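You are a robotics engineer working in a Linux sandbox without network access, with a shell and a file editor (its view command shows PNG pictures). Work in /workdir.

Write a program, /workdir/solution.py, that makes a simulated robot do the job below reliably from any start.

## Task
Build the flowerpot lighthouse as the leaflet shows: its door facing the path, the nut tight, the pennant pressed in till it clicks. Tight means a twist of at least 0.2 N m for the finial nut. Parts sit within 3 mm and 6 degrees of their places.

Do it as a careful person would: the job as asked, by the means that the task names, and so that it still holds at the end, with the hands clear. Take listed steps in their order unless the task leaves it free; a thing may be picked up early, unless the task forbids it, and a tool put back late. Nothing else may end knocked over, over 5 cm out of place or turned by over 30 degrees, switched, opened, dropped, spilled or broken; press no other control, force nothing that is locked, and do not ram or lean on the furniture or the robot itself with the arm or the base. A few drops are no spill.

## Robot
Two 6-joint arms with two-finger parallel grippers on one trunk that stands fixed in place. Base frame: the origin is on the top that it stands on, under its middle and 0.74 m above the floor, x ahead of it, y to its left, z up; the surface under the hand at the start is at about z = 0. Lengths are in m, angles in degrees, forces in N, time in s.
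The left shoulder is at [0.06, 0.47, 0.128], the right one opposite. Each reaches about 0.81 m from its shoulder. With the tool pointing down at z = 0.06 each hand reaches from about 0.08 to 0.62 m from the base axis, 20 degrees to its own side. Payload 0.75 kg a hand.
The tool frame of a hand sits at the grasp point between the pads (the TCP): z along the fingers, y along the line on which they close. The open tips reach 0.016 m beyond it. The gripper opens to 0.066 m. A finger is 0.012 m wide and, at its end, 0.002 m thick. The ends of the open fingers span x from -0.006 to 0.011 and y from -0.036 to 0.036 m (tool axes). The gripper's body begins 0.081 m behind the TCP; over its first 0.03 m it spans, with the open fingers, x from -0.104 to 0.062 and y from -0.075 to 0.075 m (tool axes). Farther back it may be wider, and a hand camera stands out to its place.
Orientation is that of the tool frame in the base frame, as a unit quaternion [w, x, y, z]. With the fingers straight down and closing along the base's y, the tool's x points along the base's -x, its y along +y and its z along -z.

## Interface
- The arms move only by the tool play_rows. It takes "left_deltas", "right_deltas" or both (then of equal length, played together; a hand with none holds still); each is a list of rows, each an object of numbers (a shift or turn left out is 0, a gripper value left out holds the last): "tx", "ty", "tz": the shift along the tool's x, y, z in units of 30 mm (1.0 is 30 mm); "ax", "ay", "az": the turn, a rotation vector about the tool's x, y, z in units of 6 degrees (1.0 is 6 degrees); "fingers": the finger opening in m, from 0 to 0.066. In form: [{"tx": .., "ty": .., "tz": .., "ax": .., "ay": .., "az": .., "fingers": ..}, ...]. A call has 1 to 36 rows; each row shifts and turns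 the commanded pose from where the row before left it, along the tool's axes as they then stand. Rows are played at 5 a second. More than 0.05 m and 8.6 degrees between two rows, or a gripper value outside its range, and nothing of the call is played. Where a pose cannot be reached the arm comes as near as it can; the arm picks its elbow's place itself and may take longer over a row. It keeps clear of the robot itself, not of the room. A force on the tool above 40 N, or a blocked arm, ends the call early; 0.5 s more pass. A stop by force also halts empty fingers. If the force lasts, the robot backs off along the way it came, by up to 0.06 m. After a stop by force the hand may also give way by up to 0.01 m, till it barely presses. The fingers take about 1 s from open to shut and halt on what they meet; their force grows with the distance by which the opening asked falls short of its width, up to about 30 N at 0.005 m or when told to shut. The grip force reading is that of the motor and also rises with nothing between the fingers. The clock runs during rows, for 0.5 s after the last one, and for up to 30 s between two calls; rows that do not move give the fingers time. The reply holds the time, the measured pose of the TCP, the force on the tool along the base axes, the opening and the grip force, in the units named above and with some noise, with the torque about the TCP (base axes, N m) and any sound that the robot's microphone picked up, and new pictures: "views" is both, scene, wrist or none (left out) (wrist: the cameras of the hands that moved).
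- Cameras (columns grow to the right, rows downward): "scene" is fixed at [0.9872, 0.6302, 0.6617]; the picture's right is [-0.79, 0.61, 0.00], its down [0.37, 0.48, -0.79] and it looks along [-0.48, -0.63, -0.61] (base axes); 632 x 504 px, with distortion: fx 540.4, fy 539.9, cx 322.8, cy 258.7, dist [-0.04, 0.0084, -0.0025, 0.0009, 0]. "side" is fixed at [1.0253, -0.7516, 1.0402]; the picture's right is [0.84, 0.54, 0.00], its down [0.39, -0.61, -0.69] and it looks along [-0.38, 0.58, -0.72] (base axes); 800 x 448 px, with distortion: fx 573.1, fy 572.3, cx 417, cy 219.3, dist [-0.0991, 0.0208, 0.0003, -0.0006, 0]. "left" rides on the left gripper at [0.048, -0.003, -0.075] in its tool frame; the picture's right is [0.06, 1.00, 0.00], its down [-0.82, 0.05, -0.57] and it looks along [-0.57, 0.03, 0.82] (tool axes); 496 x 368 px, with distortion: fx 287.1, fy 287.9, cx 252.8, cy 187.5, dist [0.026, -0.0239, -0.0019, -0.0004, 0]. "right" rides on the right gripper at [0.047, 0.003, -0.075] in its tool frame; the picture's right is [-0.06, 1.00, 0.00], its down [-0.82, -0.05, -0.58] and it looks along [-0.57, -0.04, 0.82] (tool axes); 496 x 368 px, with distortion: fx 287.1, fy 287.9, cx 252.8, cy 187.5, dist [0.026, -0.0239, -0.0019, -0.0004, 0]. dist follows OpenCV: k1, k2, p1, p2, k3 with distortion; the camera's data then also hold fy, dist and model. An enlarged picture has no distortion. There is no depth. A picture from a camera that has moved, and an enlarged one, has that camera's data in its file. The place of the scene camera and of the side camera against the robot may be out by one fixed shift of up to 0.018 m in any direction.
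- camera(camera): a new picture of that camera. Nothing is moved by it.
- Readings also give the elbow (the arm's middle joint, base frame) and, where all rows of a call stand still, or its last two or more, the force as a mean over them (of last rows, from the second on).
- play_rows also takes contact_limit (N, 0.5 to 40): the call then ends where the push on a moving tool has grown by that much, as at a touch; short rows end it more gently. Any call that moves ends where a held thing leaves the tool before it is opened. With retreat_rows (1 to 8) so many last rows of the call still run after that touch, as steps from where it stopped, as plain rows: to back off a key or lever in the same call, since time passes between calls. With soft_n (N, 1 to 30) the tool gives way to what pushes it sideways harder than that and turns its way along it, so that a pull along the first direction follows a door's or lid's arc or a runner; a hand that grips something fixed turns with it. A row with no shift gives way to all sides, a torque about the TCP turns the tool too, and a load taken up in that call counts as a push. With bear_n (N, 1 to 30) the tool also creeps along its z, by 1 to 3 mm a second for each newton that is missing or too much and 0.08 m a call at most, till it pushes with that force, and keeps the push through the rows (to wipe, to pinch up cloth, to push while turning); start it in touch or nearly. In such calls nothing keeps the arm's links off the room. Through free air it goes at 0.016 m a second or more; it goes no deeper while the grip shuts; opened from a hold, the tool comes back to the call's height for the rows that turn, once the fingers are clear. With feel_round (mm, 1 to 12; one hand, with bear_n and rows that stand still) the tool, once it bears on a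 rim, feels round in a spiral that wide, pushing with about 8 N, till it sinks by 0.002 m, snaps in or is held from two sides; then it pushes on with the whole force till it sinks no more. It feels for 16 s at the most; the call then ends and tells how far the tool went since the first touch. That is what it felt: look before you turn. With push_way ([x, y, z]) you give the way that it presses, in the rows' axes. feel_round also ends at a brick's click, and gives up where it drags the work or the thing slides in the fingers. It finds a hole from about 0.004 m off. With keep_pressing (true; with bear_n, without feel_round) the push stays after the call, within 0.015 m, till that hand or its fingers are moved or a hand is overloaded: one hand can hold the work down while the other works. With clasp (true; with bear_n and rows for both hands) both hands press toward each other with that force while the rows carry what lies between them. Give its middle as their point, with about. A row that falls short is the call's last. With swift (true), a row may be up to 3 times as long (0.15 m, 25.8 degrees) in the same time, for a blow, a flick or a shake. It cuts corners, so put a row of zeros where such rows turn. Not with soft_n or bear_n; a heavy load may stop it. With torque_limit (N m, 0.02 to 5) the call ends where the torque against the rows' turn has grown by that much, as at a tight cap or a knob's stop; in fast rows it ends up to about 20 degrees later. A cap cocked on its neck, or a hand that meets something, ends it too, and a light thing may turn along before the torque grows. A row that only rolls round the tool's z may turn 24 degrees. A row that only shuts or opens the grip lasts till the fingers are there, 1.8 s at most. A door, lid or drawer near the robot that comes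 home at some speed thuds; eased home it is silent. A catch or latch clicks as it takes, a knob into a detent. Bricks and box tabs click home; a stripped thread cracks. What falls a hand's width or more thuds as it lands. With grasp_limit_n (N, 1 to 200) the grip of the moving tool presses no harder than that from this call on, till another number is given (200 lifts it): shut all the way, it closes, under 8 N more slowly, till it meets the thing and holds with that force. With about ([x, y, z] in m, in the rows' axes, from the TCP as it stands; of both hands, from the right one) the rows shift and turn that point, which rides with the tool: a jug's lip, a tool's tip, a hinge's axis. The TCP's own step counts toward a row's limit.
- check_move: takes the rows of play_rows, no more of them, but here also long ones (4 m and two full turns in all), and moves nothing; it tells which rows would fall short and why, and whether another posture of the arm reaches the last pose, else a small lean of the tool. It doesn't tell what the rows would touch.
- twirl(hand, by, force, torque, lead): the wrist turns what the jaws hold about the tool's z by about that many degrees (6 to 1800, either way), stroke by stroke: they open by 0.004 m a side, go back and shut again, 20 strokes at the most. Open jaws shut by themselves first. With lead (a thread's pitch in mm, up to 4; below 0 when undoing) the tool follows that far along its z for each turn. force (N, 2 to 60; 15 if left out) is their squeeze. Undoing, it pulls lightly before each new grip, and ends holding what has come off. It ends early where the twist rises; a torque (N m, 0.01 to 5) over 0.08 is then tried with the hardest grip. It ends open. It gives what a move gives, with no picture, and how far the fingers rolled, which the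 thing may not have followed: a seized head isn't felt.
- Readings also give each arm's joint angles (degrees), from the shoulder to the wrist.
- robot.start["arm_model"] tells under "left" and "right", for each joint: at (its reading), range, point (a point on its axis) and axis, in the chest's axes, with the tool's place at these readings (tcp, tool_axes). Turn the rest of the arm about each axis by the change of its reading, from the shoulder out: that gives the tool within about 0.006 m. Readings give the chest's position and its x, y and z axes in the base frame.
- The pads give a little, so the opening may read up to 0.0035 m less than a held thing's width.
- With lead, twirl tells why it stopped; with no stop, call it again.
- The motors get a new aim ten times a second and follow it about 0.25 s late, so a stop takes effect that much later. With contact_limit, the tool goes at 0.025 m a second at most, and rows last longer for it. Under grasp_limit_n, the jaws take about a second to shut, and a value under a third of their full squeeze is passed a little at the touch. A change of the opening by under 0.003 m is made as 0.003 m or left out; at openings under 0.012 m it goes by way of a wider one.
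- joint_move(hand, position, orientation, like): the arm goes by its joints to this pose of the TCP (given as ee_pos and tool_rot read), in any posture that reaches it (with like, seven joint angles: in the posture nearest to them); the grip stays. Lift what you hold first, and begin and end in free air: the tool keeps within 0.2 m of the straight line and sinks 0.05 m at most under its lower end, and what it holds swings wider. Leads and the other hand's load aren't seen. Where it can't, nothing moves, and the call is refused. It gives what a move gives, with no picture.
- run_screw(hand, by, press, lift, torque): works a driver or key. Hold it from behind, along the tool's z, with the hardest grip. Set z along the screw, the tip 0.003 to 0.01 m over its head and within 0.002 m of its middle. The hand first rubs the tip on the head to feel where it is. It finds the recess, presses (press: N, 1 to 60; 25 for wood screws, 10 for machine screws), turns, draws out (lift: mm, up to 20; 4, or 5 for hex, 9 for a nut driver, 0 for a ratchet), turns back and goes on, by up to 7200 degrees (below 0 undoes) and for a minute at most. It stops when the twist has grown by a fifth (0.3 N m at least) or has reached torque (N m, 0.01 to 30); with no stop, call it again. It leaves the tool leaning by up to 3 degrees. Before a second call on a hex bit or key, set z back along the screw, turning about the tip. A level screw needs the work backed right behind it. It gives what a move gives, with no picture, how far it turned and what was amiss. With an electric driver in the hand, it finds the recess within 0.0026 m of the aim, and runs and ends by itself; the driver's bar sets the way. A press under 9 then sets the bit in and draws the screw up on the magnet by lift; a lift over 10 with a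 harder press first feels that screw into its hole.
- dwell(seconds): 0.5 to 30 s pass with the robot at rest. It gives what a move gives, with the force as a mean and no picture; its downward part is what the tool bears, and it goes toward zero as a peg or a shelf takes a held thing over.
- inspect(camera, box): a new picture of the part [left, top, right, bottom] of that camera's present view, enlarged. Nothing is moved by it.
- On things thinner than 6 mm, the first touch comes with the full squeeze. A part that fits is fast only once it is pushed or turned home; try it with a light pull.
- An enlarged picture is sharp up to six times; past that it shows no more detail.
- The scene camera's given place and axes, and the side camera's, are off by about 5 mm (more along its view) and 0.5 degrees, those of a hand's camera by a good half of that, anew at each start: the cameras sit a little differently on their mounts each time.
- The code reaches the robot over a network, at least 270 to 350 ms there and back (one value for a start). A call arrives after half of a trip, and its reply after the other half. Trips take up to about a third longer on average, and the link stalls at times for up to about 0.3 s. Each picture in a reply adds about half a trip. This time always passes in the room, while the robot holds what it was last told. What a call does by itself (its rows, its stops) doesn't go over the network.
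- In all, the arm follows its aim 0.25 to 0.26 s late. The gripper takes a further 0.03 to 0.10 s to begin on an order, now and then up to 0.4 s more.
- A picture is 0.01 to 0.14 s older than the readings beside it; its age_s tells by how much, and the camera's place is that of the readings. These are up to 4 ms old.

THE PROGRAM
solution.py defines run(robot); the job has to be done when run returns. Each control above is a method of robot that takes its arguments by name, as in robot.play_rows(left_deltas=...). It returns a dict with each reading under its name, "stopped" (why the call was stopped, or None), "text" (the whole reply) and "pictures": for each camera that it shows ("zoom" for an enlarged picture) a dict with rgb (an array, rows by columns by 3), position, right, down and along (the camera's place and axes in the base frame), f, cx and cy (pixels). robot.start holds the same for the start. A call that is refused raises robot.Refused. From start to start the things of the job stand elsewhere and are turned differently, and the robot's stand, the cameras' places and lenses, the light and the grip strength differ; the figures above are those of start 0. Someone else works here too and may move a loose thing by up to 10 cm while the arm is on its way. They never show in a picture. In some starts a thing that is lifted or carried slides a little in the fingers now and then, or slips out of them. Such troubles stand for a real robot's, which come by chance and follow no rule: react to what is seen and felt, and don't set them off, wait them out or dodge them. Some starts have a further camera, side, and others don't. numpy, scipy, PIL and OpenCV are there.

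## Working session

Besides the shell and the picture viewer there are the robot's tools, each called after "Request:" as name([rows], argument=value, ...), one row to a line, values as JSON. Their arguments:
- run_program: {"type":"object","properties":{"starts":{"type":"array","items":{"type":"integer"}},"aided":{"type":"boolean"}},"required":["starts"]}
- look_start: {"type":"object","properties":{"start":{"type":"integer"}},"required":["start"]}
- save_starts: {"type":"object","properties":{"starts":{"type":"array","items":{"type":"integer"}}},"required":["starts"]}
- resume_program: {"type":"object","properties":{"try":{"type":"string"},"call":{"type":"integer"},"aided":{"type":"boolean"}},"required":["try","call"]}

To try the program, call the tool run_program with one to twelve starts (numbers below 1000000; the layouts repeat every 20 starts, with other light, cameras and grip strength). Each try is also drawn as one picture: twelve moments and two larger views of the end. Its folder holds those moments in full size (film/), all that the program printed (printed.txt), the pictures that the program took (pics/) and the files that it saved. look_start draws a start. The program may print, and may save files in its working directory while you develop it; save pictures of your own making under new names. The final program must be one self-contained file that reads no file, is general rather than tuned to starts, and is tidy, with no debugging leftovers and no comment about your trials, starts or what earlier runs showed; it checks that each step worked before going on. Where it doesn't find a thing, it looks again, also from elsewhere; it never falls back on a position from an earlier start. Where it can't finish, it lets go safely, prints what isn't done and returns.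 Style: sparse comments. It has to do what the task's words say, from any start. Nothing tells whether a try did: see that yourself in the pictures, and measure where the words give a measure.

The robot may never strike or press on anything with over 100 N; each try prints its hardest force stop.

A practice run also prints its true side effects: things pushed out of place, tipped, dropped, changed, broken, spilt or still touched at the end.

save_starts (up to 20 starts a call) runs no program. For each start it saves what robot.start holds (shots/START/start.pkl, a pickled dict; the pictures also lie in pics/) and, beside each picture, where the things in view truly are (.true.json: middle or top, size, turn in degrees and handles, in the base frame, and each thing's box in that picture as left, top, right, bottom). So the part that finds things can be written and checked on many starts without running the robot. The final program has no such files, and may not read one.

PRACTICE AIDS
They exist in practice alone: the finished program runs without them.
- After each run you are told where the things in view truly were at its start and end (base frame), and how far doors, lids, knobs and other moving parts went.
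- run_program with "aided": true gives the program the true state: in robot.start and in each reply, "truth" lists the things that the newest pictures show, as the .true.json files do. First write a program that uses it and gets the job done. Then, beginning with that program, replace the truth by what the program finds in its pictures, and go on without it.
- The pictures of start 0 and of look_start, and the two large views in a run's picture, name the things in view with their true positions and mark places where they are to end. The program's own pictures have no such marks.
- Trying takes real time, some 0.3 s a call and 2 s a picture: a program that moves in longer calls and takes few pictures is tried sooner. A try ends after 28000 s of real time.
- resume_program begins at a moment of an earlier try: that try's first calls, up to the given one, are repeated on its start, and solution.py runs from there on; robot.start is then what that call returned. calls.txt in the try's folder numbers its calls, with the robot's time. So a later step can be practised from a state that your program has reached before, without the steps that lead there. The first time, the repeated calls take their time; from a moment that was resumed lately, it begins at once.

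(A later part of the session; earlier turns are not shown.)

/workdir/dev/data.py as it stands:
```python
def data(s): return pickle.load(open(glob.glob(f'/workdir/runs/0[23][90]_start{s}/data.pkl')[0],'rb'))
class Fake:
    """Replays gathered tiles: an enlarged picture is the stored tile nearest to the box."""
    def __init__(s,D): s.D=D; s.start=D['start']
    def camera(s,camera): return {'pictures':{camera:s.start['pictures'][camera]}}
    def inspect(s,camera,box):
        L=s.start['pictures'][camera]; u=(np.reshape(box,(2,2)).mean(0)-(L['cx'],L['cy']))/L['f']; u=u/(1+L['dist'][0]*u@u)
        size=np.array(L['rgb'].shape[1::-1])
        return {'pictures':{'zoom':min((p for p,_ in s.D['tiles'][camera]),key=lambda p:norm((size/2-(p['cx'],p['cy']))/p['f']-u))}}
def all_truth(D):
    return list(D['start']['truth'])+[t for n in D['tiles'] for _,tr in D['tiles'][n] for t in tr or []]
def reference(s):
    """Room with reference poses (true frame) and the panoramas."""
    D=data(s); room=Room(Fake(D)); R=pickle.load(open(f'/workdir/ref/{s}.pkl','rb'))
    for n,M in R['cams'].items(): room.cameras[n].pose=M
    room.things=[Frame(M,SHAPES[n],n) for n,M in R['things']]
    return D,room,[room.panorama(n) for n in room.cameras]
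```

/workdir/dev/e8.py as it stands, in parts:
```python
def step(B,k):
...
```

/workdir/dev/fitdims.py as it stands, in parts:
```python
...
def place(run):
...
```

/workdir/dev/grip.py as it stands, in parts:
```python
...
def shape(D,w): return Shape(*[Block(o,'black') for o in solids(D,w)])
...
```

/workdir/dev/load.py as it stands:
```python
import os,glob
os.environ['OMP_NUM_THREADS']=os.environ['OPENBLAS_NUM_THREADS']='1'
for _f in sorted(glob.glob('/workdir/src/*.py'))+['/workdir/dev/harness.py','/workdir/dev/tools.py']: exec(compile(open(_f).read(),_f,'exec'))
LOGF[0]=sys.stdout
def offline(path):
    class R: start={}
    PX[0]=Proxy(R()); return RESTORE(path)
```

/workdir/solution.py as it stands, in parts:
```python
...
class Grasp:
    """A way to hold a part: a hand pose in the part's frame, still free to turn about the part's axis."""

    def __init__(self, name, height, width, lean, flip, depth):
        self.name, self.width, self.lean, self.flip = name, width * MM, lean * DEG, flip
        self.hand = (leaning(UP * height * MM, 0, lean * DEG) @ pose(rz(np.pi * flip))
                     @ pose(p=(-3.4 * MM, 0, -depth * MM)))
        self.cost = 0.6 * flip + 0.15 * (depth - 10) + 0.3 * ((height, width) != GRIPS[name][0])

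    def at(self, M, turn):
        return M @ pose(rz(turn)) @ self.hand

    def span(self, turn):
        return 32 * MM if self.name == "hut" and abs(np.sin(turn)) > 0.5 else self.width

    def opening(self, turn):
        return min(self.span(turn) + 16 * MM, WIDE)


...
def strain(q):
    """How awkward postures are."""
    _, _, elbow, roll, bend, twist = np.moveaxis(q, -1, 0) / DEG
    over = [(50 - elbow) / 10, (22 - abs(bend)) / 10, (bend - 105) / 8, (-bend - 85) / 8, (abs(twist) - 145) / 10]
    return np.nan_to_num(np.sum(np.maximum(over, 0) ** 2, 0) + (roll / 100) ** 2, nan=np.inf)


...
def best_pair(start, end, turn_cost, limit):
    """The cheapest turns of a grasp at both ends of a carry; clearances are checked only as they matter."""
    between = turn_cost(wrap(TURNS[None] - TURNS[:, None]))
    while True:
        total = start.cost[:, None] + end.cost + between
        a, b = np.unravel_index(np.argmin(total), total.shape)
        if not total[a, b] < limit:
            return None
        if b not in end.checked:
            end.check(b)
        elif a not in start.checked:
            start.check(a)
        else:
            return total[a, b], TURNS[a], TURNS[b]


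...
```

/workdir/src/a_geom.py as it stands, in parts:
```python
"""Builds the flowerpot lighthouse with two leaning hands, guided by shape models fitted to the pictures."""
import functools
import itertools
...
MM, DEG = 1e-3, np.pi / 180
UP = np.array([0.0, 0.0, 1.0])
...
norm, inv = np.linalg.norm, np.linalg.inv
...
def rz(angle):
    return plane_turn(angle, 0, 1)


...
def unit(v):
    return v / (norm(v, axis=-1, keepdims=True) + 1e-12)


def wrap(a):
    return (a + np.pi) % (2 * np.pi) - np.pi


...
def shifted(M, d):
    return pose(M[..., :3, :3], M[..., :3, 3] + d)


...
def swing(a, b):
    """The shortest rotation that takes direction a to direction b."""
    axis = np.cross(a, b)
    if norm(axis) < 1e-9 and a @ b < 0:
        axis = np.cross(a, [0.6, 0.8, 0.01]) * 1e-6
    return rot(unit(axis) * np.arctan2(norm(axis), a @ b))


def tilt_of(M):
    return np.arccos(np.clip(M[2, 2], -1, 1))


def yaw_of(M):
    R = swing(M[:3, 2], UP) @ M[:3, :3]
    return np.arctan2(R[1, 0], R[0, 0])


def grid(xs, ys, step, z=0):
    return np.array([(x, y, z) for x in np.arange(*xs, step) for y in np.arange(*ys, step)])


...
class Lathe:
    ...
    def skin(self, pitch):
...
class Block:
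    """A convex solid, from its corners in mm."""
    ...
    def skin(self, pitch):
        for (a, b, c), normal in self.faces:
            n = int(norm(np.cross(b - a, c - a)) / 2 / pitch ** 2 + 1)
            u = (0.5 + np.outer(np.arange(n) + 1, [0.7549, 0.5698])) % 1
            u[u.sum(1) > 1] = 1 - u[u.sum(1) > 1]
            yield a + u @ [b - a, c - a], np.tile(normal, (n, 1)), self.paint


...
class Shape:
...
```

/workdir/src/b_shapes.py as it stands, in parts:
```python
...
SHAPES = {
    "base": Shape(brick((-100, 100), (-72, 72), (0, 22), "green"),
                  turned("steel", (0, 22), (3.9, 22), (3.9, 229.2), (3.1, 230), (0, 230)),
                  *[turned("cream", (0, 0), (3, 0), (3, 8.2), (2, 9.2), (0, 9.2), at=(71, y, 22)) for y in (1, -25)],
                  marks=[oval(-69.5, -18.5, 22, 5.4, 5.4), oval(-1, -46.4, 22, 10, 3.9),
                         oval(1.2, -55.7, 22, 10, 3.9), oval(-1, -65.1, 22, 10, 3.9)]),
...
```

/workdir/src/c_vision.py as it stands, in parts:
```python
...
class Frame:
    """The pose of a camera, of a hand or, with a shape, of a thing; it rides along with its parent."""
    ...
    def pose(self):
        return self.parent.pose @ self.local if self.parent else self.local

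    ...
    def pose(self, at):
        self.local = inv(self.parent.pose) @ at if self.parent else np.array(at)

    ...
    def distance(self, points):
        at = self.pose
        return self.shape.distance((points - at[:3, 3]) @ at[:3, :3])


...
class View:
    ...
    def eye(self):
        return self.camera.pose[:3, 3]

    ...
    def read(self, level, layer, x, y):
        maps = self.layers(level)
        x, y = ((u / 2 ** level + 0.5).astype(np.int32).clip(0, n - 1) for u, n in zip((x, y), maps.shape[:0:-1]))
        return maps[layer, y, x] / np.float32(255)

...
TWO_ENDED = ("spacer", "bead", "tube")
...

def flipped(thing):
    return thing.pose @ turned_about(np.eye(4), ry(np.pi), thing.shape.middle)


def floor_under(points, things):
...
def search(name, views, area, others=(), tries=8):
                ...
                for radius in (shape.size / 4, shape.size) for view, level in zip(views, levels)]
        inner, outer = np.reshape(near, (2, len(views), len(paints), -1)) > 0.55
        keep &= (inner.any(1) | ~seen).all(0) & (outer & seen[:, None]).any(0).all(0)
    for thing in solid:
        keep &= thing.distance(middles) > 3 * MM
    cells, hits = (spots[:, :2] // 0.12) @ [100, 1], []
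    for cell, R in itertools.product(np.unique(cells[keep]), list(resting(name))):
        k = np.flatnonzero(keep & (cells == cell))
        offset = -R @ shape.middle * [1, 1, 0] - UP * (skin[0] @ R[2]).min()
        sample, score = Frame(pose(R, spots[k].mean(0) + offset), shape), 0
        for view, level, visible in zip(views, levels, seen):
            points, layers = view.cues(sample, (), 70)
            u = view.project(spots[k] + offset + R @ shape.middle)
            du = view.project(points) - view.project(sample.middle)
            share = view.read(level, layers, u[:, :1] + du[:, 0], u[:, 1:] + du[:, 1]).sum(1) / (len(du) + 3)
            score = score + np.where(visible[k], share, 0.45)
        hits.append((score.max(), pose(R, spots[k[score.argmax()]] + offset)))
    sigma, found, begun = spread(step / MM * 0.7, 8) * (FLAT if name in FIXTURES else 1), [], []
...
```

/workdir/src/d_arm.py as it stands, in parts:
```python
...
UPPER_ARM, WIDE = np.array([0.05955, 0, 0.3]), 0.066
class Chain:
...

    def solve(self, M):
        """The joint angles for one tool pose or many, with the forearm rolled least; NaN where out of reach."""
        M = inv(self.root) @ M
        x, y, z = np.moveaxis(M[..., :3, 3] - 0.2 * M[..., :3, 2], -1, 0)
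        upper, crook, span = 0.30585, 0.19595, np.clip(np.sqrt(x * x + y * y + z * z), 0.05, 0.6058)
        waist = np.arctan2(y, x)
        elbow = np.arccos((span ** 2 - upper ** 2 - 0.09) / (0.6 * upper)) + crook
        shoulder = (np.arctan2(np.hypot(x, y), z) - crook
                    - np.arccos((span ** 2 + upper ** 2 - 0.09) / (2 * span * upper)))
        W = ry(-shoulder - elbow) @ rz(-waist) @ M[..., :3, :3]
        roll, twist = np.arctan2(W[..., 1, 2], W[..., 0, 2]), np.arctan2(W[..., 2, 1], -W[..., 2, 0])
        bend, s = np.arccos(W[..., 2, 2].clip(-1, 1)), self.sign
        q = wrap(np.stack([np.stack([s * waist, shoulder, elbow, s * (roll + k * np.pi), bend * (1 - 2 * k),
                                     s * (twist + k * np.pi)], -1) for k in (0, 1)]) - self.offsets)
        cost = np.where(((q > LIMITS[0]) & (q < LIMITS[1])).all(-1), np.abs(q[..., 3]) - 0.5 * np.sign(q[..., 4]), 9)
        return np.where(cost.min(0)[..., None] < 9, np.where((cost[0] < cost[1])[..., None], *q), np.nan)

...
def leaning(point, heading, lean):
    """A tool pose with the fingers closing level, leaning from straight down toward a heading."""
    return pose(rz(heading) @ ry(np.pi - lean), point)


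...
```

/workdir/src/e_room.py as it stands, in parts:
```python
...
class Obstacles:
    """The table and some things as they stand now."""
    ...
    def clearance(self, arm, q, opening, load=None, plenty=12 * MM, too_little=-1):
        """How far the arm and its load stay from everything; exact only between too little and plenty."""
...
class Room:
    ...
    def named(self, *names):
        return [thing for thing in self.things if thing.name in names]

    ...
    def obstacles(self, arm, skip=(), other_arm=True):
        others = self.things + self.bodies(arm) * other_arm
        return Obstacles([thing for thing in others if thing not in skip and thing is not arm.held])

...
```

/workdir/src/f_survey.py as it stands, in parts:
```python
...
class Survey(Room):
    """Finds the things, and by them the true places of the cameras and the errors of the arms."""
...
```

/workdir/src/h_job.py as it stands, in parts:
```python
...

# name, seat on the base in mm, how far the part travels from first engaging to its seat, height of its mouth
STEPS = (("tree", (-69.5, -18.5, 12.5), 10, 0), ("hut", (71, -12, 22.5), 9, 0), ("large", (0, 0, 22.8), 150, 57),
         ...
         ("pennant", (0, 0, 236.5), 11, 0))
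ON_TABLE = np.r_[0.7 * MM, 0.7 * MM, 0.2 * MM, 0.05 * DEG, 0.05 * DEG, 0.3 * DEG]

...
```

```bash
cd /workdir; mkdir -p /tmp/snap; (python3 dev/tsurvey.py 0 1 2 3 4 5 6 7 8 > /tmp/s1.txt 2>&1 &) ; (python3 dev/tsurvey.py 9 12 13 14 15 16 17 18 19 > /tmp/s2.txt 2>&1 &); cat runs/016_start0/log.txt | cut -c1-250 | head -30; grep -v observe runs/018_start0/log.txt | cut -c1-220 | head -70
```

```text
[44 84s] clear -0.012005209130113968 [ 45.6  38.9  75.3 -70.6  18.6  80.8]
[48 93s]    observe right {'base': 0.78} moved [-2.4  2.2 -1.3 -0.1  0.7  0.7]
[50 100s] f0 [ 0.7  0.6 -0.2]
[51 102s] shut 0.0075 [0.6 1.4 0.5] 29.4
[52 104s] lift 0.3228150308059452 [ 1.5  1.7 -4.9] [-0.1 -0.4 -0.1 -0.3 -0.   0.3]
[53 107s] lift 1.480861064419331 [ 2.8  2.  -5.4] [-0.1 -0.9 -0.2 -0.1 -0.2  0.2]
[54 109s] lift 1.1099714637601843 [ 2.1  1.3 -6.3] [-0.1 -1.4 -0.4 -0.1 -0.2  0. ]
[55 112s] lift 2.7193486001896305 [ 2.7  2.5 -7. ] [-0.1 -1.5 -0.6 -0.  -0.2 -0.1]
[56 114s] lift 5.629386959506224 [ 1.6  0.6 -7. ] [-0.1 -1.5 -0.8 -0.5 -0.2  0.3]
[58 114s]    observe right {'base': 0.81} moved [ 1.1  0.1  1.   0.6 -0.1 -0.2]
[58 114s] base [563.3 -24.3   6.4] 1.3005982188956509 [(array([565., -22., 121.]), -71.0, 1)]
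[61 120s]    observe right {'base': 0.8} moved [-0.2 -0.4 -0.7 -0.8  0.1 -0.7]
[61 120s] base [483.  -36.5  11.3] -32.976166128898505 1.166283900303741 [(array([481., -37., 126.]), -33.0, 1)] [ 2.5  2.2 -7.1]
[62 124s] down [483.  -37.7   1.1] [-2.3 -2.7  3.9]
[67 130s]    observe right {'base': 0.81} moved [-0.  -0.5 -0.5 -0.6  0.2  0.2]
[67 130s] base [481.4 -38.5   1.2] -32.24192578433041 0.022115949986618005 [(array([482., -38., 116.]), -32.0, 0)]
[67 130s] == checkpoint moved
[261 528s] plan saucer 0.73 left 56 0 320 340 3.7
[267 541s]    at grasp [-1.2  0.2 -0.3  0.2  0.1 -0.1]
[268 543s]    shut 0.0571 0.058 [-0.9  0.7  0.6] 13.3
[273 552s]    seen [ 4.5 -1.7 22.4] 1.0289057732746878 [(array([485., -42., 260.]), -12.0, 1)]
[280 563s]    seen [ 0.  -0.   4.7] 0.7271437255449965 [(array([482., -38., 242.]), -12.0, 0)]
[281 568s]    lowered [-0.9  0.5 -5. ] [ 0.5 -0.4  0. ]
[283 568s]    seen [-0.7  0.4 -5. ] 0.7092075316481973 [(array([481., -37., 232.]), -12.0, 0)]
[285 576s]    seat [-0.5  0.4  1.8] [ 0.9 -0.9  0.4]
[290 581s] placed saucer [ -0.5   0.5 171. ] 0.45037332832045623 20.10377924739109 [(array([481., -38., 179.]), -12.0, 0)] [(array([482., -38., 116.]), -32.0, 0)]
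[290 581s] == checkpoint saucer
[290 581s] plan bead 1.22 left 52 0 290 350 0.2
[296 598s]    at grasp [-0.2  0.   0.7 -0.1 -0.   0.2]
[297 600s]    shut 0.0209 0.023 [-0.7 -0.6  1. ] 13.7
[302 610s]    seen [ 0.7 -0.7 22.4] 0.6065515900856957 [(array([482., -39., 265.]), 27.0, 1)]
[310 624s]    seen [-0.1 -0.1  3.8] 0.9071651807657473 [(array([482., -38., 246.]), 27.0, 1)]
[311 628s]    lowered [  0.4   1.  -11.1] [ 2.1 -3.5  1.2]
[313 628s]    seen [  0.2   1.  -11.1] 0.1890835857888931 [(array([482., -38., 232.]), 27.0, 0)]
[315 635s]    seat [-1.1  0.4  0.4] [0.4 0.3 0.6]
[320 641s] placed bead [ -0.5   0.2 175.5] 0.4873417725198108 58.589717649075816 [(array([481., -38., 188.]), 25.0, 0)] [(array([482., -38., 116.]), -32.0, 0)]
[320 641s] == checkpoint bead
[320 641s] plan tube 0.4 left 52 0 240 340 0.1
[326 654s]    at grasp [ 0.3 -0.   0.5 -0.   0.  -0. ]
[327 657s]    shut 0.0371 0.0384 [-1.2  1.2  0. ] 13.6
[332 665s]    seen [ 1.  -0.3 24.3] 0.6993908974386833 [(array([482., -39., 272.]), 72.0, 1)]
[342 682s]    seen [-0.9  0.3  1.7] 0.6930371945494687 [(array([481., -38., 250.]), 72.0, 1)]
[343 686s]    lowered [ 0.1 -0.5 -9.3] [ 1.3 -2.4 -0.3]
[345 686s]    seen [ 0.4 -0.7 -9.1] 0.3289239037073063 [(array([482., -39., 239.]), 72.0, 0)]
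[347 693s]    seat [-1.4 -1.7  2.4] [-1.3 -0.5 -0.2]
[352 698s] placed tube [ -0.4  -1.5 175.5] 0.7795806609868909 99.15059072408616 [(array([480., -40., 193.]), 71.0, 0)] [(array([482., -38., 116.]), -32.0, 0)]
[352 698s] == checkpoint tube
[352 698s] plan roof 0.26 left 52 0 350 340 0.1
[359 716s]    at grasp [ 0.8 -0.4  0.7  0.1 -0.3  0. ]
[360 719s]    shut 0.0481 0.05 [ 1.1 -1.5  1.1] 14.4
[365 730s]    seen [ 2.2 -1.3 23.7] 1.1672430130182874 [(array([483., -40., 263.]), -40.0, 2)]
[375 747s]    seen [-0.9  0.2  3. ] 1.0407719009590175 [(array([481., -38., 242.]), -40.0, 1)]
[376 751s]    lowered [  0.5   0.2 -12. ] [ 2.6 -3.6 -0.2]
[378 751s]    seen [  0.6  -0.  -12. ] 0.17123658027707583 [(array([482., -38., 227.]), -40.0, 1)]
[380 757s]    seat [ 0.7 -0.2  0.4] [ 2.2 -1.5  2.8]
[385 763s] placed roof [ -0.    0.6 204.3] 0.3438014893764158 -10.67875615542084 [(array([482., -38., 213.]), -40.0, 0)] [(array([482., -38., 116.]), -32.0, 0)]
[385 763s] == checkpoint roof
[385 763s] plan nut 0.41 left 56 0 50 340 0.1
[391 777s]    at grasp [ 0.3 -0.4  0.9 -0.2 -0.   0.1]
[392 779s]    shut 0.0249 0.026000000000000002 [ 0.9 -1.4  1. ] 14.0
[397 788s]    seen [ 1.1 -0.6 17.4] 0.32598687308701846 [(array([483., -40., 262.]), -107.0, 0)]
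[405 801s]    seen [-0.1  0.4  5.6] 0.1884019515226149 [(array([482., -38., 250.]), -107.0, 0)]
[406 806s]    lowered [ 1.3  0.5 -0.5] [-1.6  1.7  4.7]
[408 806s]    seen [-0.3  0.4 -1.8] 0.2678387677785599 [(array([483., -38., 243.]), -120.0, 0)]
[408 806s] == checkpoint nut_on
```

```bash
cd /workdir; grep -h -i 'heard' runs/*/log.txt | cut -c1-700 | tail -n 5; cat /tmp/s1.txt /tmp/s2.txt
```

```text
[773 1656s]    !! ['heard: thud'] None
[771 1648s]    !! ['heard: snap'] None
[772 1648s] press 14 [477.  -30.9 258.4] [ 0.4 -0.4 15.7] [1.29, -1.4, 15.95] 0.0116 [(array([494., -34., 263.]), 26.0, 2)] [(array([483., -39., 116.]), -33.0, 0)] ['heard: snap'] ['stopped', 'text', 'clock', 'heard', 'truth', 'pictures']
0 93s  roof[2mm 1d] | l0.61 f0.59 f0.47 l0.64 f0.59 f0.45 l0.64 l0.71 l0.55 f0.67 f0.46 l0.61 f0.65 f0.48 l0.59 l0.60  | lost [] clutter [[23.0, 46.0, 38.0, 64.0]] res [(0.9, 0.36), (0.9, 0.2)]
9 100s  large[2mm 0d] medium[3mm 0d] small[3mm 0d] tree[2mm 0d] bead[2mm 0d] nut[2mm 0d] spacer[2mm 0d] spacer[2mm 0d] | l0.58 f0.68 f0.53 l0.56 f0.64 f0.52 l0.60 l0.55 l0.62 f0.69 f0.52 l0.65 f0.68 f0.52 l0.64 l0.64  large[2mm 0d] medium[2mm 0d] small[3mm 0d] spacer[2mm 0d] spacer[2mm 0d] | lost [] clutter [[23.0, 35.0, 38.0, 56.0]] res [(0.7, 0.16), (1.1, 0.13)]
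```

```bash
cd /workdir; cat > /tmp/g_plan.py <<'E'


# ---------------------------------------------------------------- choosing grasps

GRIPS = {  # height of the pads on the part and its width there, in mm
    "large": [(54, 56)], "medium": [(46, 49)], "small": [(38, 42)], "spacer": [(26, 19), (19, 19)],
    "saucer": [(10, 58)], "bead": [(15, 23), (11, 23)], "tube": [(22, 38.4)], "roof": [(10, 50)],
    "tree": [(25, 26)], "nut": [(10, 26)], "pennant": [(17, 13)], "hut": [(18, 49)],
    "base": [(190, 7.8), (130, 7.8)],
}
TURNS = np.arange(36) * 10 * DEG
STANDOFF, TIGHT = 0.05, 0.8 * MM
Step = collections.namedtuple("Step", "name seat depth mouth")
Carry = collections.namedtuple("Carry", "cost arm grasp start end turn end_turn")
# seat on the base, travel from first engaging to the seat, height of the engaging mouth on the part; in mm
STEPS = [Step(name, *(np.array(x) * MM for x in sizes)) for name, *sizes in (
    ("tree", (-69.5, -18.5, 12.5), 10, 0), ("hut", (71, -12, 22.5), 9, 0), ("large", (0, 0, 22.8), 150, 57),
    ("spacer", (0, 0, 84.8), 145, 0), ("medium", (0, 0, 73.8), 107, 49), ("spacer", (0, 0, 127.8), 102, 0),
    ("small", (0, 0, 124.8), 64, 41), ("saucer", (0, 0, 170.8), 59, 0), ("bead", (0, 0, 175.3), 55, 0),
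    ("tube", (0, 0, 175.3), 55, 0), ("roof", (0, 0, 204.3), 26, 0), ("nut", (0, 0, 221.5), 8.5, 0),
    ("pennant", (0, 0, 236.5), 11, 0))]


class Grasp:
    """A way to hold a part: a hand pose in the part's frame, still free to turn about the part's axis."""

    def __init__(self, name, height, width, lean, flip, depth):
        self.name, self.width, self.lean, self.flip = name, width * MM, lean * DEG, flip
        self.hand = (leaning(UP * height * MM, 0, lean * DEG) @ pose(rz(np.pi * flip))
                     @ pose(p=(-3.4 * MM, 0, -depth * MM)))
        self.cost = 0.6 * flip + 0.15 * (depth - 10) + 0.3 * ((height, width) != GRIPS[name][0])

    def at(self, M, turn):
        return M @ pose(rz(turn)) @ self.hand

    def span(self, turn):
        return 32 * MM if self.name == "hut" and abs(np.sin(turn)) > 0.5 else self.width

    def opening(self, turn):
        return min(self.span(turn) + 16 * MM, WIDE)


@functools.cache
def grasps(name):
    return [Grasp(name, *grip, lean, flip, depth) for grip in GRIPS[name] for flip in (0, 1)
            for lean in (0, 15, 30, 40, 47, 52, 56, 60, 66, 75, 90) for depth in (10, 14)]


def strain(q):
    """How awkward postures are."""
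    _, _, elbow, roll, bend, twist = np.moveaxis(q, -1, 0) / DEG
    over = [(50 - elbow) / 10, (22 - abs(bend)) / 10, (bend - 105) / 8, (-bend - 85) / 8, (abs(twist) - 145) / 10]
    return np.nan_to_num(np.sum(np.maximum(over, 0) ** 2, 0) + (roll / 100) ** 2, nan=np.inf)


def backed(M, distance=STANDOFF):
    return M @ pose(p=(0, 0, -distance))


class Visit:
    """The cost of a hand coming to a part that rests at a place, and lifting it, for each turn of a grasp."""

    def __init__(self, arm, grasp, place):
        self.arm, self.grasp, self.place, self.checked = arm, grasp, place, set()
        M = grasp.at(place.at, TURNS)
        self.q = arm.chain.solve(np.array([M, backed(M, 0.02), backed(M)]
                                          + [shifted(M, UP * place.rise * share) for share in (0.25, 0.5, 1)]))
        self.cost = strain(self.q).max(0) + 0.003 * (np.ptp(self.q, axis=0) / DEG / 4).max(1) ** 2
        self.cost[(M[:, 2, 2] > 0.1) | np.isnan(self.cost) | (grasp.name == "hut") & (np.arange(36) % 9 > 0)] = np.inf

    def check(self, k):
        self.checked.add(k)
        least, opening = 10 * MM, self.grasp.opening(TURNS[k])
        for n, spare in enumerate(np.array([0, 1, 4, 1, 1, 4]) * MM):
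            if least > TIGHT:
                least = self.place.obstacles[n > 2].clearance(self.arm, self.q[n, k], opening, None, least + spare,
                                                              TIGHT + spare) - spare
        self.cost[k] += (2 * MM / least) ** 2 if least > TIGHT else np.inf


class Place:
    """A pose of a part among the other things, and how far the part has to rise to leave it."""

    def __init__(self, things, part, at, rise=0.05):
        self.name, self.at, self.rise, self.visits = part.name, at, rise, {}
        others = [thing for thing in things if thing is not part]
        self.obstacles = Obstacles([*others, Frame(at, part.shape)]), Obstacles(others)

    def visit(self, arm, grasp):
        if (arm, grasp) not in self.visits:
            self.visits[arm, grasp] = Visit(arm, grasp, self)
        return self.visits[arm, grasp]


def best_pair(start, end, between, limit):
    """The cheapest turns of a grasp at both ends of a carry; clearances are checked only as they matter."""
    while True:
        total = start.cost[:, None] + end.cost + between
        a, b = np.unravel_index(np.argmin(total), total.shape)
        if not total[a, b] < limit:
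            return None
        if b not in end.checked:
            end.check(b)
        elif a not in start.checked:
            start.check(a)
        else:
            return total[a, b], TURNS[a], TURNS[b]


def turn_costs(end):
    """What it costs that a part arrives turned about its own axis."""
    turn = np.abs(wrap(TURNS[None] - TURNS[:, None]))
    if end.name == "hut":
        return np.where(np.sin(turn) < 0.01, 0, np.inf)
    if end.name == "base" or tilt_of(end.at) > 45 * DEG:
        return np.where(turn < 0.01, 0, np.inf)
    return turn * {"large": 0.5, "pennant": 0.2}.get(end.name, 0)


def plan_carry(arms, starts, end, limit):
    """The cheapest way to carry a part to a place, or None."""
    best, options, between = None, [], turn_costs(end)
    for arm, start in itertools.product(arms, starts):
        if max(arm.reach(start.at), arm.reach(end.at)) < 0.82:
            for grasp in grasps(end.name):
                if (bound := grasp.cost + start.visit(arm, grasp).cost.min()) < limit:
                    options.append((bound + end.visit(arm, grasp).cost.min(), arm, grasp, start))
    for bound, arm, grasp, start in sorted(options, key=lambda o: o[0]):
        if bound < limit and (pair := best_pair(start.visit(arm, grasp), end.visit(arm, grasp), between,
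                                                limit - grasp.cost)):
            best = Carry(pair[0] + grasp.cost, arm, grasp, start, end, *pair[1:])
            limit = best.cost - 0.15
    return best


def places(things, part):
    """Where a part is now; one that lies and has two like ends may be taken either way round."""
    base = next(thing for thing in things if thing.name == "base")
    on_rod = part is not base and norm((part.middle - base.middle)[:2]) < 0.015
    poses = [part.pose] + [flipped(part)] * bool(part.name in TWO_ENDED and tilt_of(part.pose) > 45 * DEG)
    return [Place(things, part, at, max(0.25 - at[2, 3], 0.03) if on_rod else 0.05) for at in poses]


def seat_place(things, part, base, step):
    return Place(things, part, base @ pose(p=step.seat), step.depth + step.mouth + 0.02)


def stations(arms, things, part, goal):
    """Free places to put a part down at, for a new grasp or the other hand; the handiest first."""
    spots, radius = grid((0.3, 0.66), (-0.42, 0.42), 0.015), norm(part.shape.box[1, :2])
    others = [thing for thing in things if thing is not part]
    floors = np.array([floor_under(spots + rz(a) @ (radius + 4 * MM, 0, 0), others) for a in np.arange(8) * np.pi / 4])
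    spots[:, 2] = floors[0]
    room = np.min([t.distance(spots + UP * 0.02) for t in others if t.name != "board"], 0) - radius
    cost = 0.5 * norm(spots - part.middle, axis=1) + (0.03 / room.clip(1e-3, 0.12)) ** 2
    for point in (part.middle, goal.at[:3, 3]):
        reach = np.array([norm((spots - arm.shoulder)[:, :2], axis=1) for arm in arms])
        strains = np.maximum(np.abs(reach - 0.5) - 0.1, 0) ** 2 * 200
        cost += (strains + [[max(arm.reach(pose(p=point)) - 0.6, 0) ** 2 * 200] for arm in arms]).min(0)
    cost[(np.ptp(floors, axis=0) > 0) | (room < 0.012)] = np.inf
    rest = swing(unit(np.array([-0.2, 1, 0])), UP) if part.name == "pennant" else np.eye(3)
    for _ in range(14):
        if np.isfinite(cost.min()):
            spot = spots[np.argmin(cost)]
            cost += 3 * np.exp(-norm(spots - spot, axis=1) ** 2 / 0.03 ** 2)
            for R in rz(np.arange({"hut": 6, "pennant": 12}.get(part.name, 1)) * 30 * DEG) @ rest:
                yield Place(things, part, pose(R, spot + lowest(part.shape, R)))


def plan_part(arms, things, part, goal):
    """The carries that take a part to its goal: one, or two by way of a station."""
    starts = places(things, part)
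    direct = plan_carry(arms, starts, goal, 25)
    best, limit = [direct] if direct else [], (direct.cost if direct else 40) - (8 if part.name == "tree" else 4)
    for station in stations(arms, things, part, goal):
        if limit < 1:
            break
        if (second := plan_carry(arms, [station], goal, limit)) and (
                first := plan_carry(arms, starts, station, limit - second.cost)):
            best, limit = [first, second], first.cost + second.cost - 1
    return best
E
python3 - <<'E'
import time
p='/workdir/src/c_vision.py'; s=open(p).read()
s=s.replace("        offset = -R @ shape.middle * [1, 1, 0] - UP * (skin[0] @ R[2]).min()\n","        offset = lowest(shape, R)\n")
s=s.replace('''def flipped(''','''def lowest(shape, R):
    """Where a shape's origin is when it rests, so turned, on a floor with its middle over the origin."""
    return -R @ shape.middle * [1, 1, 0] - UP * (shape.skin(shape.size / 8)[0] @ R[2]).min()


def flipped(''')
open(p,'w').write(s)
p='/workdir/src/a_geom.py'; s=open(p).read()
s=s.replace("import functools","import collections\nimport functools")
open(p,'w').write(s)
p='/workdir/src/d_arm.py'; s=open(p).read()
s=s.replace('''    def solve(self, M):
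        q = self.chain''','''    def reach(self, M):
        return norm((M[:3, 3] - self.shoulder)[:2])

    def solve(self, M):
        q = self.chain''')
open(p,'w').write(s)
p='/workdir/src/h_job.py'; s=open(p).read()
s=s[:s.index('# name, seat on')]+s[s.index('ON_TABLE ='):]
open(p,'w').write(s)
E
cp /tmp/g_plan.py src/g_plan.py
cat > dev/dry.py <<'E'
exec(open('/workdir/dev/load.py').read()); exec(open('/workdir/dev/data.py').read())
def layout(s):
    class R: start=pickle.load(open(f'/workdir/shots/{s}/start.pkl','rb'))
    room=Survey(R); F=pickle.load(open(f'/workdir/ref/found{s}.pkl','rb'))
    room.things=[Frame(M,SHAPES[n],n) if n!='clutter' else Frame(np.eye(4),Shape(Block(M/MM,'cloth')),n) for n,M in F['things']]
    return room
def dry(room):
    txt=''; tot=0; done=[]
    for st in STEPS:
        part=[t for t in room.named(st.name) if t not in done][0]; t0=time.process_time()
        P=plan_part(room.arms,room.things,part,seat_place(room.things,part,room.base.pose,st))
        txt+=' %s:'%st.name[:3]+('+'.join('%s%.1f'%(c.arm.name[0].upper(),c.cost) for c in P) or 'NONE')+('(%.0fs)'%(time.process_time()-t0) if time.process_time()-t0>8 else '')
        part.pose=room.base.pose@pose(p=st.seat); done.append(part)
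    return txt
if __name__=='__main__':
    for s in map(int,sys.argv[1:]):
        room=layout(s); b=room.base
        print(s,b.pose[:2,3],round(yaw_of(b.pose)/DEG),np.array([a.reach(b.pose) for a in room.arms]),dry(room),flush=True)
E
cat /tmp/s1.txt /tmp/s2.txt | cut -c1-420
```

```text
0 93s  roof[2mm 1d] | l0.61 f0.59 f0.47 l0.64 f0.59 f0.45 l0.64 l0.71 l0.55 f0.67 f0.46 l0.61 f0.65 f0.48 l0.59 l0.60  | lost [] clutter [[23.0, 46.0, 38.0, 64.0]] res [(0.9, 0.36), (0.9, 0.2)]
9 100s  large[2mm 0d] medium[3mm 0d] small[3mm 0d] tree[2mm 0d] bead[2mm 0d] nut[2mm 0d] spacer[2mm 0d] spacer[2mm 0d] | l0.58 f0.68 f0.53 l0.56 f0.64 f0.52 l0.60 l0.55 l0.62 f0.69 f0.52 l0.65 f0.68 f0.52 l0.64 l0.64  large[2mm 0d] medium[2mm 0d] small[3mm 0d] spacer[2mm 0d] spacer[2mm 0d] | lost [] clutter [[23.0, 35.0, 38.0, 56.0]] res [(0.7, 0.16), (1.1, 0.13)]
```

```bash
cd /workdir; pgrep -af tsurvey; ps -eo pid,etime,time,rss,cmd | grep tsurvey | head -3; free -m
```

```text
 5796       00:00 00:00:00  2680 grep tsurvey
               total        used        free      shared  buff/cache   available
Mem:            3984        1267        2379          13         564        2717
Swap:              0           0           0
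```

```bash
cd /workdir; time python3 dev/dry.py 0 9 10 11
```

```text
0 [ 0.57 -0.02] -70 [0.71 0.68]  tre:L0.2 hut:NONE lar:R2.4+L3.4 spa:R0.4+L2.5 med:R0.6+L2.4 spa:R2.5 sma:R2.4 sau:L1.0 bea:L2.2 tub:L0.9 roo:L0.7 nut:L0.7 pen:L1.3
9 [ 0.53 -0.11] 96 [0.74 0.59]  tre:NONE hut:L0.8 lar:R1.7 spa:R0.4 med:R0.6 spa:R0.4 sma:R0.5 sau:R0.9 bea:L4.4 tub:L4.3 roo:NONE nut:NONE pen:L3.5
10 [ 0.5 -0. ] 88 [0.65 0.64]  tre:NONE hut:L0.4 lar:R2.3 spa:R1.1 med:R1.0 spa:R0.5 sma:R0.7 sau:L0.8 bea:L0.9 tub:L0.3 roo:L0.5 nut:L0.4 pen:L1.5
11 [ 0.47 -0.1 ] 90 [0.7  0.55]  tre:NONE hut:L0.7 lar:R1.6 spa:R0.3 med:R0.5 spa:R0.3 sma:R0.4 sau:L0.9 bea:L1.3 tub:L0.9 roo:L0.9 nut:L0.5 pen:L2.8
real	0m25.857s
user	0m17.887s
sys	0m0.044s
```

```bash
cd /workdir; cat > /tmp/a.py <<'E'
__name__='x'; exec(open('/workdir/dev/dry.py').read())
def bestv(place,arm,show=False):
    out=[]
    for g in grasps(place.name):
        v=place.visit(arm,g)
        while True:
            k=np.argmin(v.cost)
            if v.cost[k]>30 or k in v.checked: break
            v.check(k)
        out.append((round(float(v.cost[k]+g.cost),1),round(g.lean/DEG),g.flip))
    return sorted(out)[:3]
for s,k in ((10,0),(0,1),(9,10)):
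    room=layout(s); st=STEPS[k]; part=room.named(st.name)[0]; goal=seat_place(room.things,part,room.base.pose,st)
    print(s,st.name,part.middle,tilt_of(part.pose)/DEG,goal.at[:3,3],[bestv(places(room.things,part)[0],a) for a in room.arms],'goal',[bestv(goal,a) for a in room.arms])
    for n,p in enumerate(stations(room.arms,room.things,part,goal)):
        if st.name!='hut' or n%12==0: print('   ',p.at[:3,3],[bestv(p,a)[:2] for a in room.arms])
E
python3 /tmp/a.py
```

```text
10 tree [0.65 0.28 0.04] 0.0006497666196584025 [ 0.51 -0.07  0.01] [[(0.1, 30, 0), (0.1, 40, 0), (0.3, 47, 0)], [(inf, 0, 0), (inf, 0, 0), (inf, 0, 1)]] goal [[(inf, 0, 0), (inf, 0, 0), (inf, 0, 1)], [(0.1, 30, 0), (0.2, 40, 0), (0.7, 30, 0)]]
    [ 0.36 -0.06  0.  ] [[(inf, 0, 0), (inf, 0, 0)], [(0.4, 52, 0), (0.4, 56, 0)]]
    [0.38 0.05 0.  ] [[(0.2, 40, 0), (0.3, 30, 0)], [(inf, 0, 0), (inf, 0, 0)]]
    [ 0.38 -0.01  0.  ] [[(0.4, 52, 0), (0.5, 47, 0)], [(inf, 0, 0), (inf, 0, 0)]]
    [ 0.36 -0.12  0.  ] [[(inf, 0, 0), (inf, 0, 0)], [(0.2, 30, 0), (0.2, 40, 0)]]
    [0.38 0.09 0.  ] [[(0.1, 30, 0), (0.2, 40, 0)], [(inf, 0, 0), (inf, 0, 0)]]
    [0.66 0.41 0.  ] [[(0.1, 15, 0), (0.1, 30, 0)], [(inf, 0, 0), (inf, 0, 0)]]
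    [0.51 0.23 0.01] [[(0.1, 0, 0), (0.1, 15, 0)], [(inf, 0, 0), (inf, 0, 0)]]
    [0.63 0.36 0.01] [[(0.1, 15, 0), (0.1, 30, 0)], [(inf, 0, 0), (inf, 0, 0)]]
    [0.36 0.02 0.  ] [[(0.3, 47, 0), (0.3, 52, 0)], [(inf, 0, 0), (inf, 0, 0)]]
    [0.38 0.12 0.  ] [[(0.1, 15, 0), (0.1, 30, 0)], [(inf, 0, 0), (inf, 0, 0)]]
    [ 0.36 -0.09  0.  ] [[(inf, 0, 0), (inf, 0, 0)], [(0.3, 40, 0), (0.3, 47, 0)]]
    [ 0.35 -0.15  0.  ] [[(inf, 0, 0), (inf, 0, 0)], [(0.1, 30, 0), (0.2, 40, 0)]]
    [0.47 0.24 0.01] [[(0.1, 0, 0), (0.1, 15, 0)], [(inf, 0, 0), (inf, 0, 0)]]
    [0.33 0.21 0.  ] [[(0.1, 15, 0), (0.1, 60, 0)], [(inf, 0, 0), (inf, 0, 0)]]
0 hut [0.62 0.35 0.03] 0.008536111242964526 [ 0.58 -0.09  0.02] [[(0.3, 15, 0), (0.6, 30, 0), (0.9, 30, 0)], [(inf, 0, 0), (inf, 0, 0), (inf, 0, 1)]] goal [[(inf, 0, 0), (inf, 0, 0), (inf, 0, 1)], [(inf, 0, 0), (inf, 0, 0), (inf, 0, 1)]]
    [ 0.39 -0.03  0.  ] [[(0.5, 30, 0), (0.5, 40, 0)], [(inf, 0, 0), (inf, 0, 0)]]
    [0.36 0.09 0.  ] [[(0.1, 0, 0), (0.1, 15, 0)], [(inf, 0, 0), (inf, 0, 0)]]
    [ 0.44 -0.06  0.  ] [[(0.5, 40, 0), (0.6, 47, 0)], [(inf, 0, 0), (inf, 0, 0)]]
    [ 0.36 -0.06  0.  ] [[(0.5, 40, 0), (0.7, 47, 0)], [(inf, 0, 0), (inf, 0, 0)]]
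    [0.35 0.   0.  ] [[(0.6, 40, 0), (0.9, 47, 0)], [(inf, 0, 0), (inf, 0, 0)]]
    [0.35 0.06 0.  ] [[(0.1, 15, 0), (0.5, 30, 0)], [(inf, 0, 0), (inf, 0, 0)]]
    [0.41 0.05 0.  ] [[(0.1, 0, 0), (0.3, 15, 0)], [(inf, 0, 0), (inf, 0, 0)]]
9 roof [0.56 0.11 0.02] 0.0075364623709906235 [ 0.53 -0.11  0.2 ] [[(0.3, 30, 0), (0.4, 40, 0), (0.6, 47, 0)], [(inf, 0, 0), (inf, 0, 0), (inf, 0, 1)]] goal [[(0.9, 90, 0), (1.1, 75, 0), (1.1, 90, 1)], [(0.1, 40, 0), (0.1, 47, 0), (0.1, 52, 0)]]
    [0.3 0.2 0. ] [[(0.3, 0, 0), (0.5, 15, 0)], [(inf, 0, 0), (inf, 0, 0)]]
    [0.48 0.41 0.  ] [[(0.3, 0, 0), (0.5, 15, 0)], [(inf, 0, 0), (inf, 0, 0)]]
    [0.56 0.41 0.  ] [[(0.3, 0, 0), (0.5, 15, 0)], [(inf, 0, 0), (inf, 0, 0)]]
    [0.63 0.41 0.  ] [[(0.5, 15, 0), (0.7, 15, 0)], [(inf, 0, 0), (inf, 0, 0)]]
    [0.44 0.38 0.  ] [[(0.3, 0, 0), (0.5, 15, 0)], [(inf, 0, 0), (inf, 0, 0)]]
    [0.32 0.18 0.  ] [[(0.3, 0, 0), (0.5, 15, 0)], [(inf, 0, 0), (inf, 0, 0)]]
    [0.51 0.18 0.01] [[(0.3, 0, 0), (0.5, 15, 0)], [(inf, 0, 0), (inf, 0, 0)]]
    [0.59 0.38 0.  ] [[(0.3, 0, 0), (0.5, 15, 0)], [(inf, 0, 0), (inf, 0, 0)]]
    [0.66 0.38 0.  ] [[(0.5, 15, 0), (0.7, 15, 0)], [(inf, 0, 0), (inf, 0, 0)]]
    [0.44 0.18 0.01] [[(0.3, 0, 0), (0.5, 15, 0)], [(inf, 0, 0), (inf, 0, 0)]]
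    [0.51 0.39 0.  ] [[(0.3, 0, 0), (0.5, 15, 0)], [(inf, 0, 0), (inf, 0, 0)]]
    [0.3  0.23 0.  ] [[(0.3, 0, 0), (0.5, 15, 0)], [(inf, 0, 0), (inf, 0, 0)]]
    [ 0.56 -0.37  0.01] [[(inf, 0, 0), (inf, 0, 0)], [(0.3, 0, 0), (0.5, 15, 0)]]
    [0.45 0.41 0.  ] [[(0.3, 0, 0), (0.5, 15, 0)], [(inf, 0, 0), (inf, 0, 0)]]
```

```bash
cd /workdir; cat > /tmp/a.py <<'E'
__name__='x'; exec(open('/workdir/dev/dry.py').read())
def bestv(place,arm,show=False):
    best=(30,0)
    for g in grasps(place.name):
        v=place.visit(arm,g)
        while True:
            k=np.argmin(v.cost)
            if v.cost[k]+g.cost>best[0]-0.2: break
            if k in v.checked: best=(v.cost[k]+g.cost,round(g.lean/DEG)); break
            v.check(k)
    return '%4.1f'%best[0] if best[0]<30 else '   -'
for s,keep,pos in ((0,PARTS,None),(0,(),None),(0,(),(0.5,0)),(10,PARTS,None),(11,PARTS,None),(11,PARTS,(0.46,-0.06))):
    room=layout(s); b=room.base; p=b.pose[:3,3].copy() if pos is None else (*pos,0); th=[t for t in room.things if t.name not in PARTS or t.name in keep]
    print(s,len(keep),p,'leaflet',room.named('leaflet')[0].pose[:2,3])
    for st in STEPS[:2]:
        for a in room.arms:
            row=[]
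            for y in range(0,360,20):
                b.pose=pose(rz(y*DEG),p); row.append(bestv(seat_place(th,room.named(st.name)[0],b.pose,st),a))
            print('  %4s %5s'%(st.name,a.name),*row)
E
python3 /tmp/a.py
```

```text
0 13 [ 0.57 -0.02  0.  ] leaflet [ 0.2  -0.09]
  tree  left  0.1  0.1  0.2  0.6  3.1    -    -    -  2.6  0.6  0.4  0.2  0.1  0.1  0.1  0.1  0.1  0.1
  tree right  1.8  0.5  0.4  0.3  0.3  0.3  0.5  0.9    -    -    -    -    -    -    -    -    -    -
   hut  left    -  2.3  0.5  0.4  0.6  0.2  0.1  0.1  0.1  0.5  0.4  0.4    -    -    -    -    -    -
   hut right    -    -    -    -    -    -    -    -    -    -  1.4    -    -  1.4  0.7    -    -  0.9
0 0 [ 0.57 -0.02  0.  ] leaflet [ 0.2  -0.09]
  tree  left  0.1  0.1  0.2  0.6  3.1    -    -    -  2.6  0.6  0.4  0.2  0.1  0.1  0.1  0.1  0.1  0.1
  tree right  1.8  0.5  0.4  0.3  0.3  0.3  0.5  0.9    -    -    -    -    -    -    -    -    -    -
   hut  left    -  2.3  0.5  0.4  0.6  0.2  0.1  0.1  0.1  0.5  0.4  0.4    -    -    -    -    -    -
   hut right    -    -    -    -    -    -    -    -    -    -  1.4    -    -  0.6  0.7    -    -  0.9
0 0 (0.5, 0, 0) leaflet [ 0.2  -0.09]
  tree  left  0.1  0.1  0.3  2.1    -    -    -  1.9  0.3  0.2  0.1  0.1  0.1  0.1  0.1  0.1  0.1  0.1
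  tree right    -    -  1.6  0.5  0.5  0.5  0.6  1.5    -    -    -    -    -    -    -    -    -    -
   hut  left  2.0  0.5  0.5  0.4  0.3  0.2  0.1  0.1  0.3  0.3  0.4  0.8    -    -    -    -    -    -
   hut right  1.7    -    -    -    -    -    -    -    -    -    -    -    -    -  0.6    -    -    -
10 13 [ 0.5 -0.   0. ] leaflet [ 0.21 -0.04]
  tree  left  0.4  1.4    -    -    -    -    -  1.9  0.3  0.2  0.1  0.1  0.2  0.1  0.1  0.1  0.2  0.3
  tree right  0.4  0.4  0.4  0.2  0.1  0.1  0.2  0.2  0.5  0.5  3.9    -    -    -    -    -    -  0.7
   hut  left  4.0  0.5  0.6    -  0.3  0.2  0.1  1.8  0.5  0.5  0.8    -    -    -    -    -    -    -
   hut right  1.1    -    -    -    -    -    -    -    -    -  0.6  0.8    -  0.3  0.2    -  4.1  0.5
11 13 [ 0.47 -0.1   0.  ] leaflet [ 0.19 -0.09]
  tree  left  0.1  0.1  0.6    -    -    -    -    -  1.0  0.2  0.1  0.1  0.1  0.1  0.1  0.1  0.1  0.1
  tree right  0.1  0.1  0.1  0.1  0.1  0.1  0.2  0.1  0.1  0.2  0.3  1.2  0.2  0.1  0.1  0.1  0.1  0.1
   hut  left    -  0.9  0.4  0.4  0.6  0.1  0.1  0.1  0.6  0.5  0.4    -    -    -    -    -    -    -
   hut right  0.5  1.2    -    -  0.5  0.5  0.4  0.1  0.2  0.2  0.3  0.3  0.3  0.3  0.3  0.3  0.3  0.3
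11 13 (0.46, -0.06, 0) leaflet [ 0.19 -0.09]
  tree  left  0.1  0.2  0.1  1.4    -    -    -  4.7  0.4  0.2  0.2  0.4  0.1  0.1  0.1  0.1  0.1  0.1
  tree right  0.1  0.1  0.1  0.1  0.1  0.1  0.1  0.1  0.1  0.2  0.4  2.7  0.7  0.5  0.1  0.1  0.2  0.1
   hut  left  1.9  0.5  0.4  0.4  0.3  0.2  0.1  0.9  0.2  0.5  0.4  0.4    -    -    -    -    -    -
   hut right  0.5  2.4    -    -    -  0.3  0.4  0.4  0.4  0.2  0.3  0.3  0.3  0.3  0.3  0.3  0.3  0.3
```

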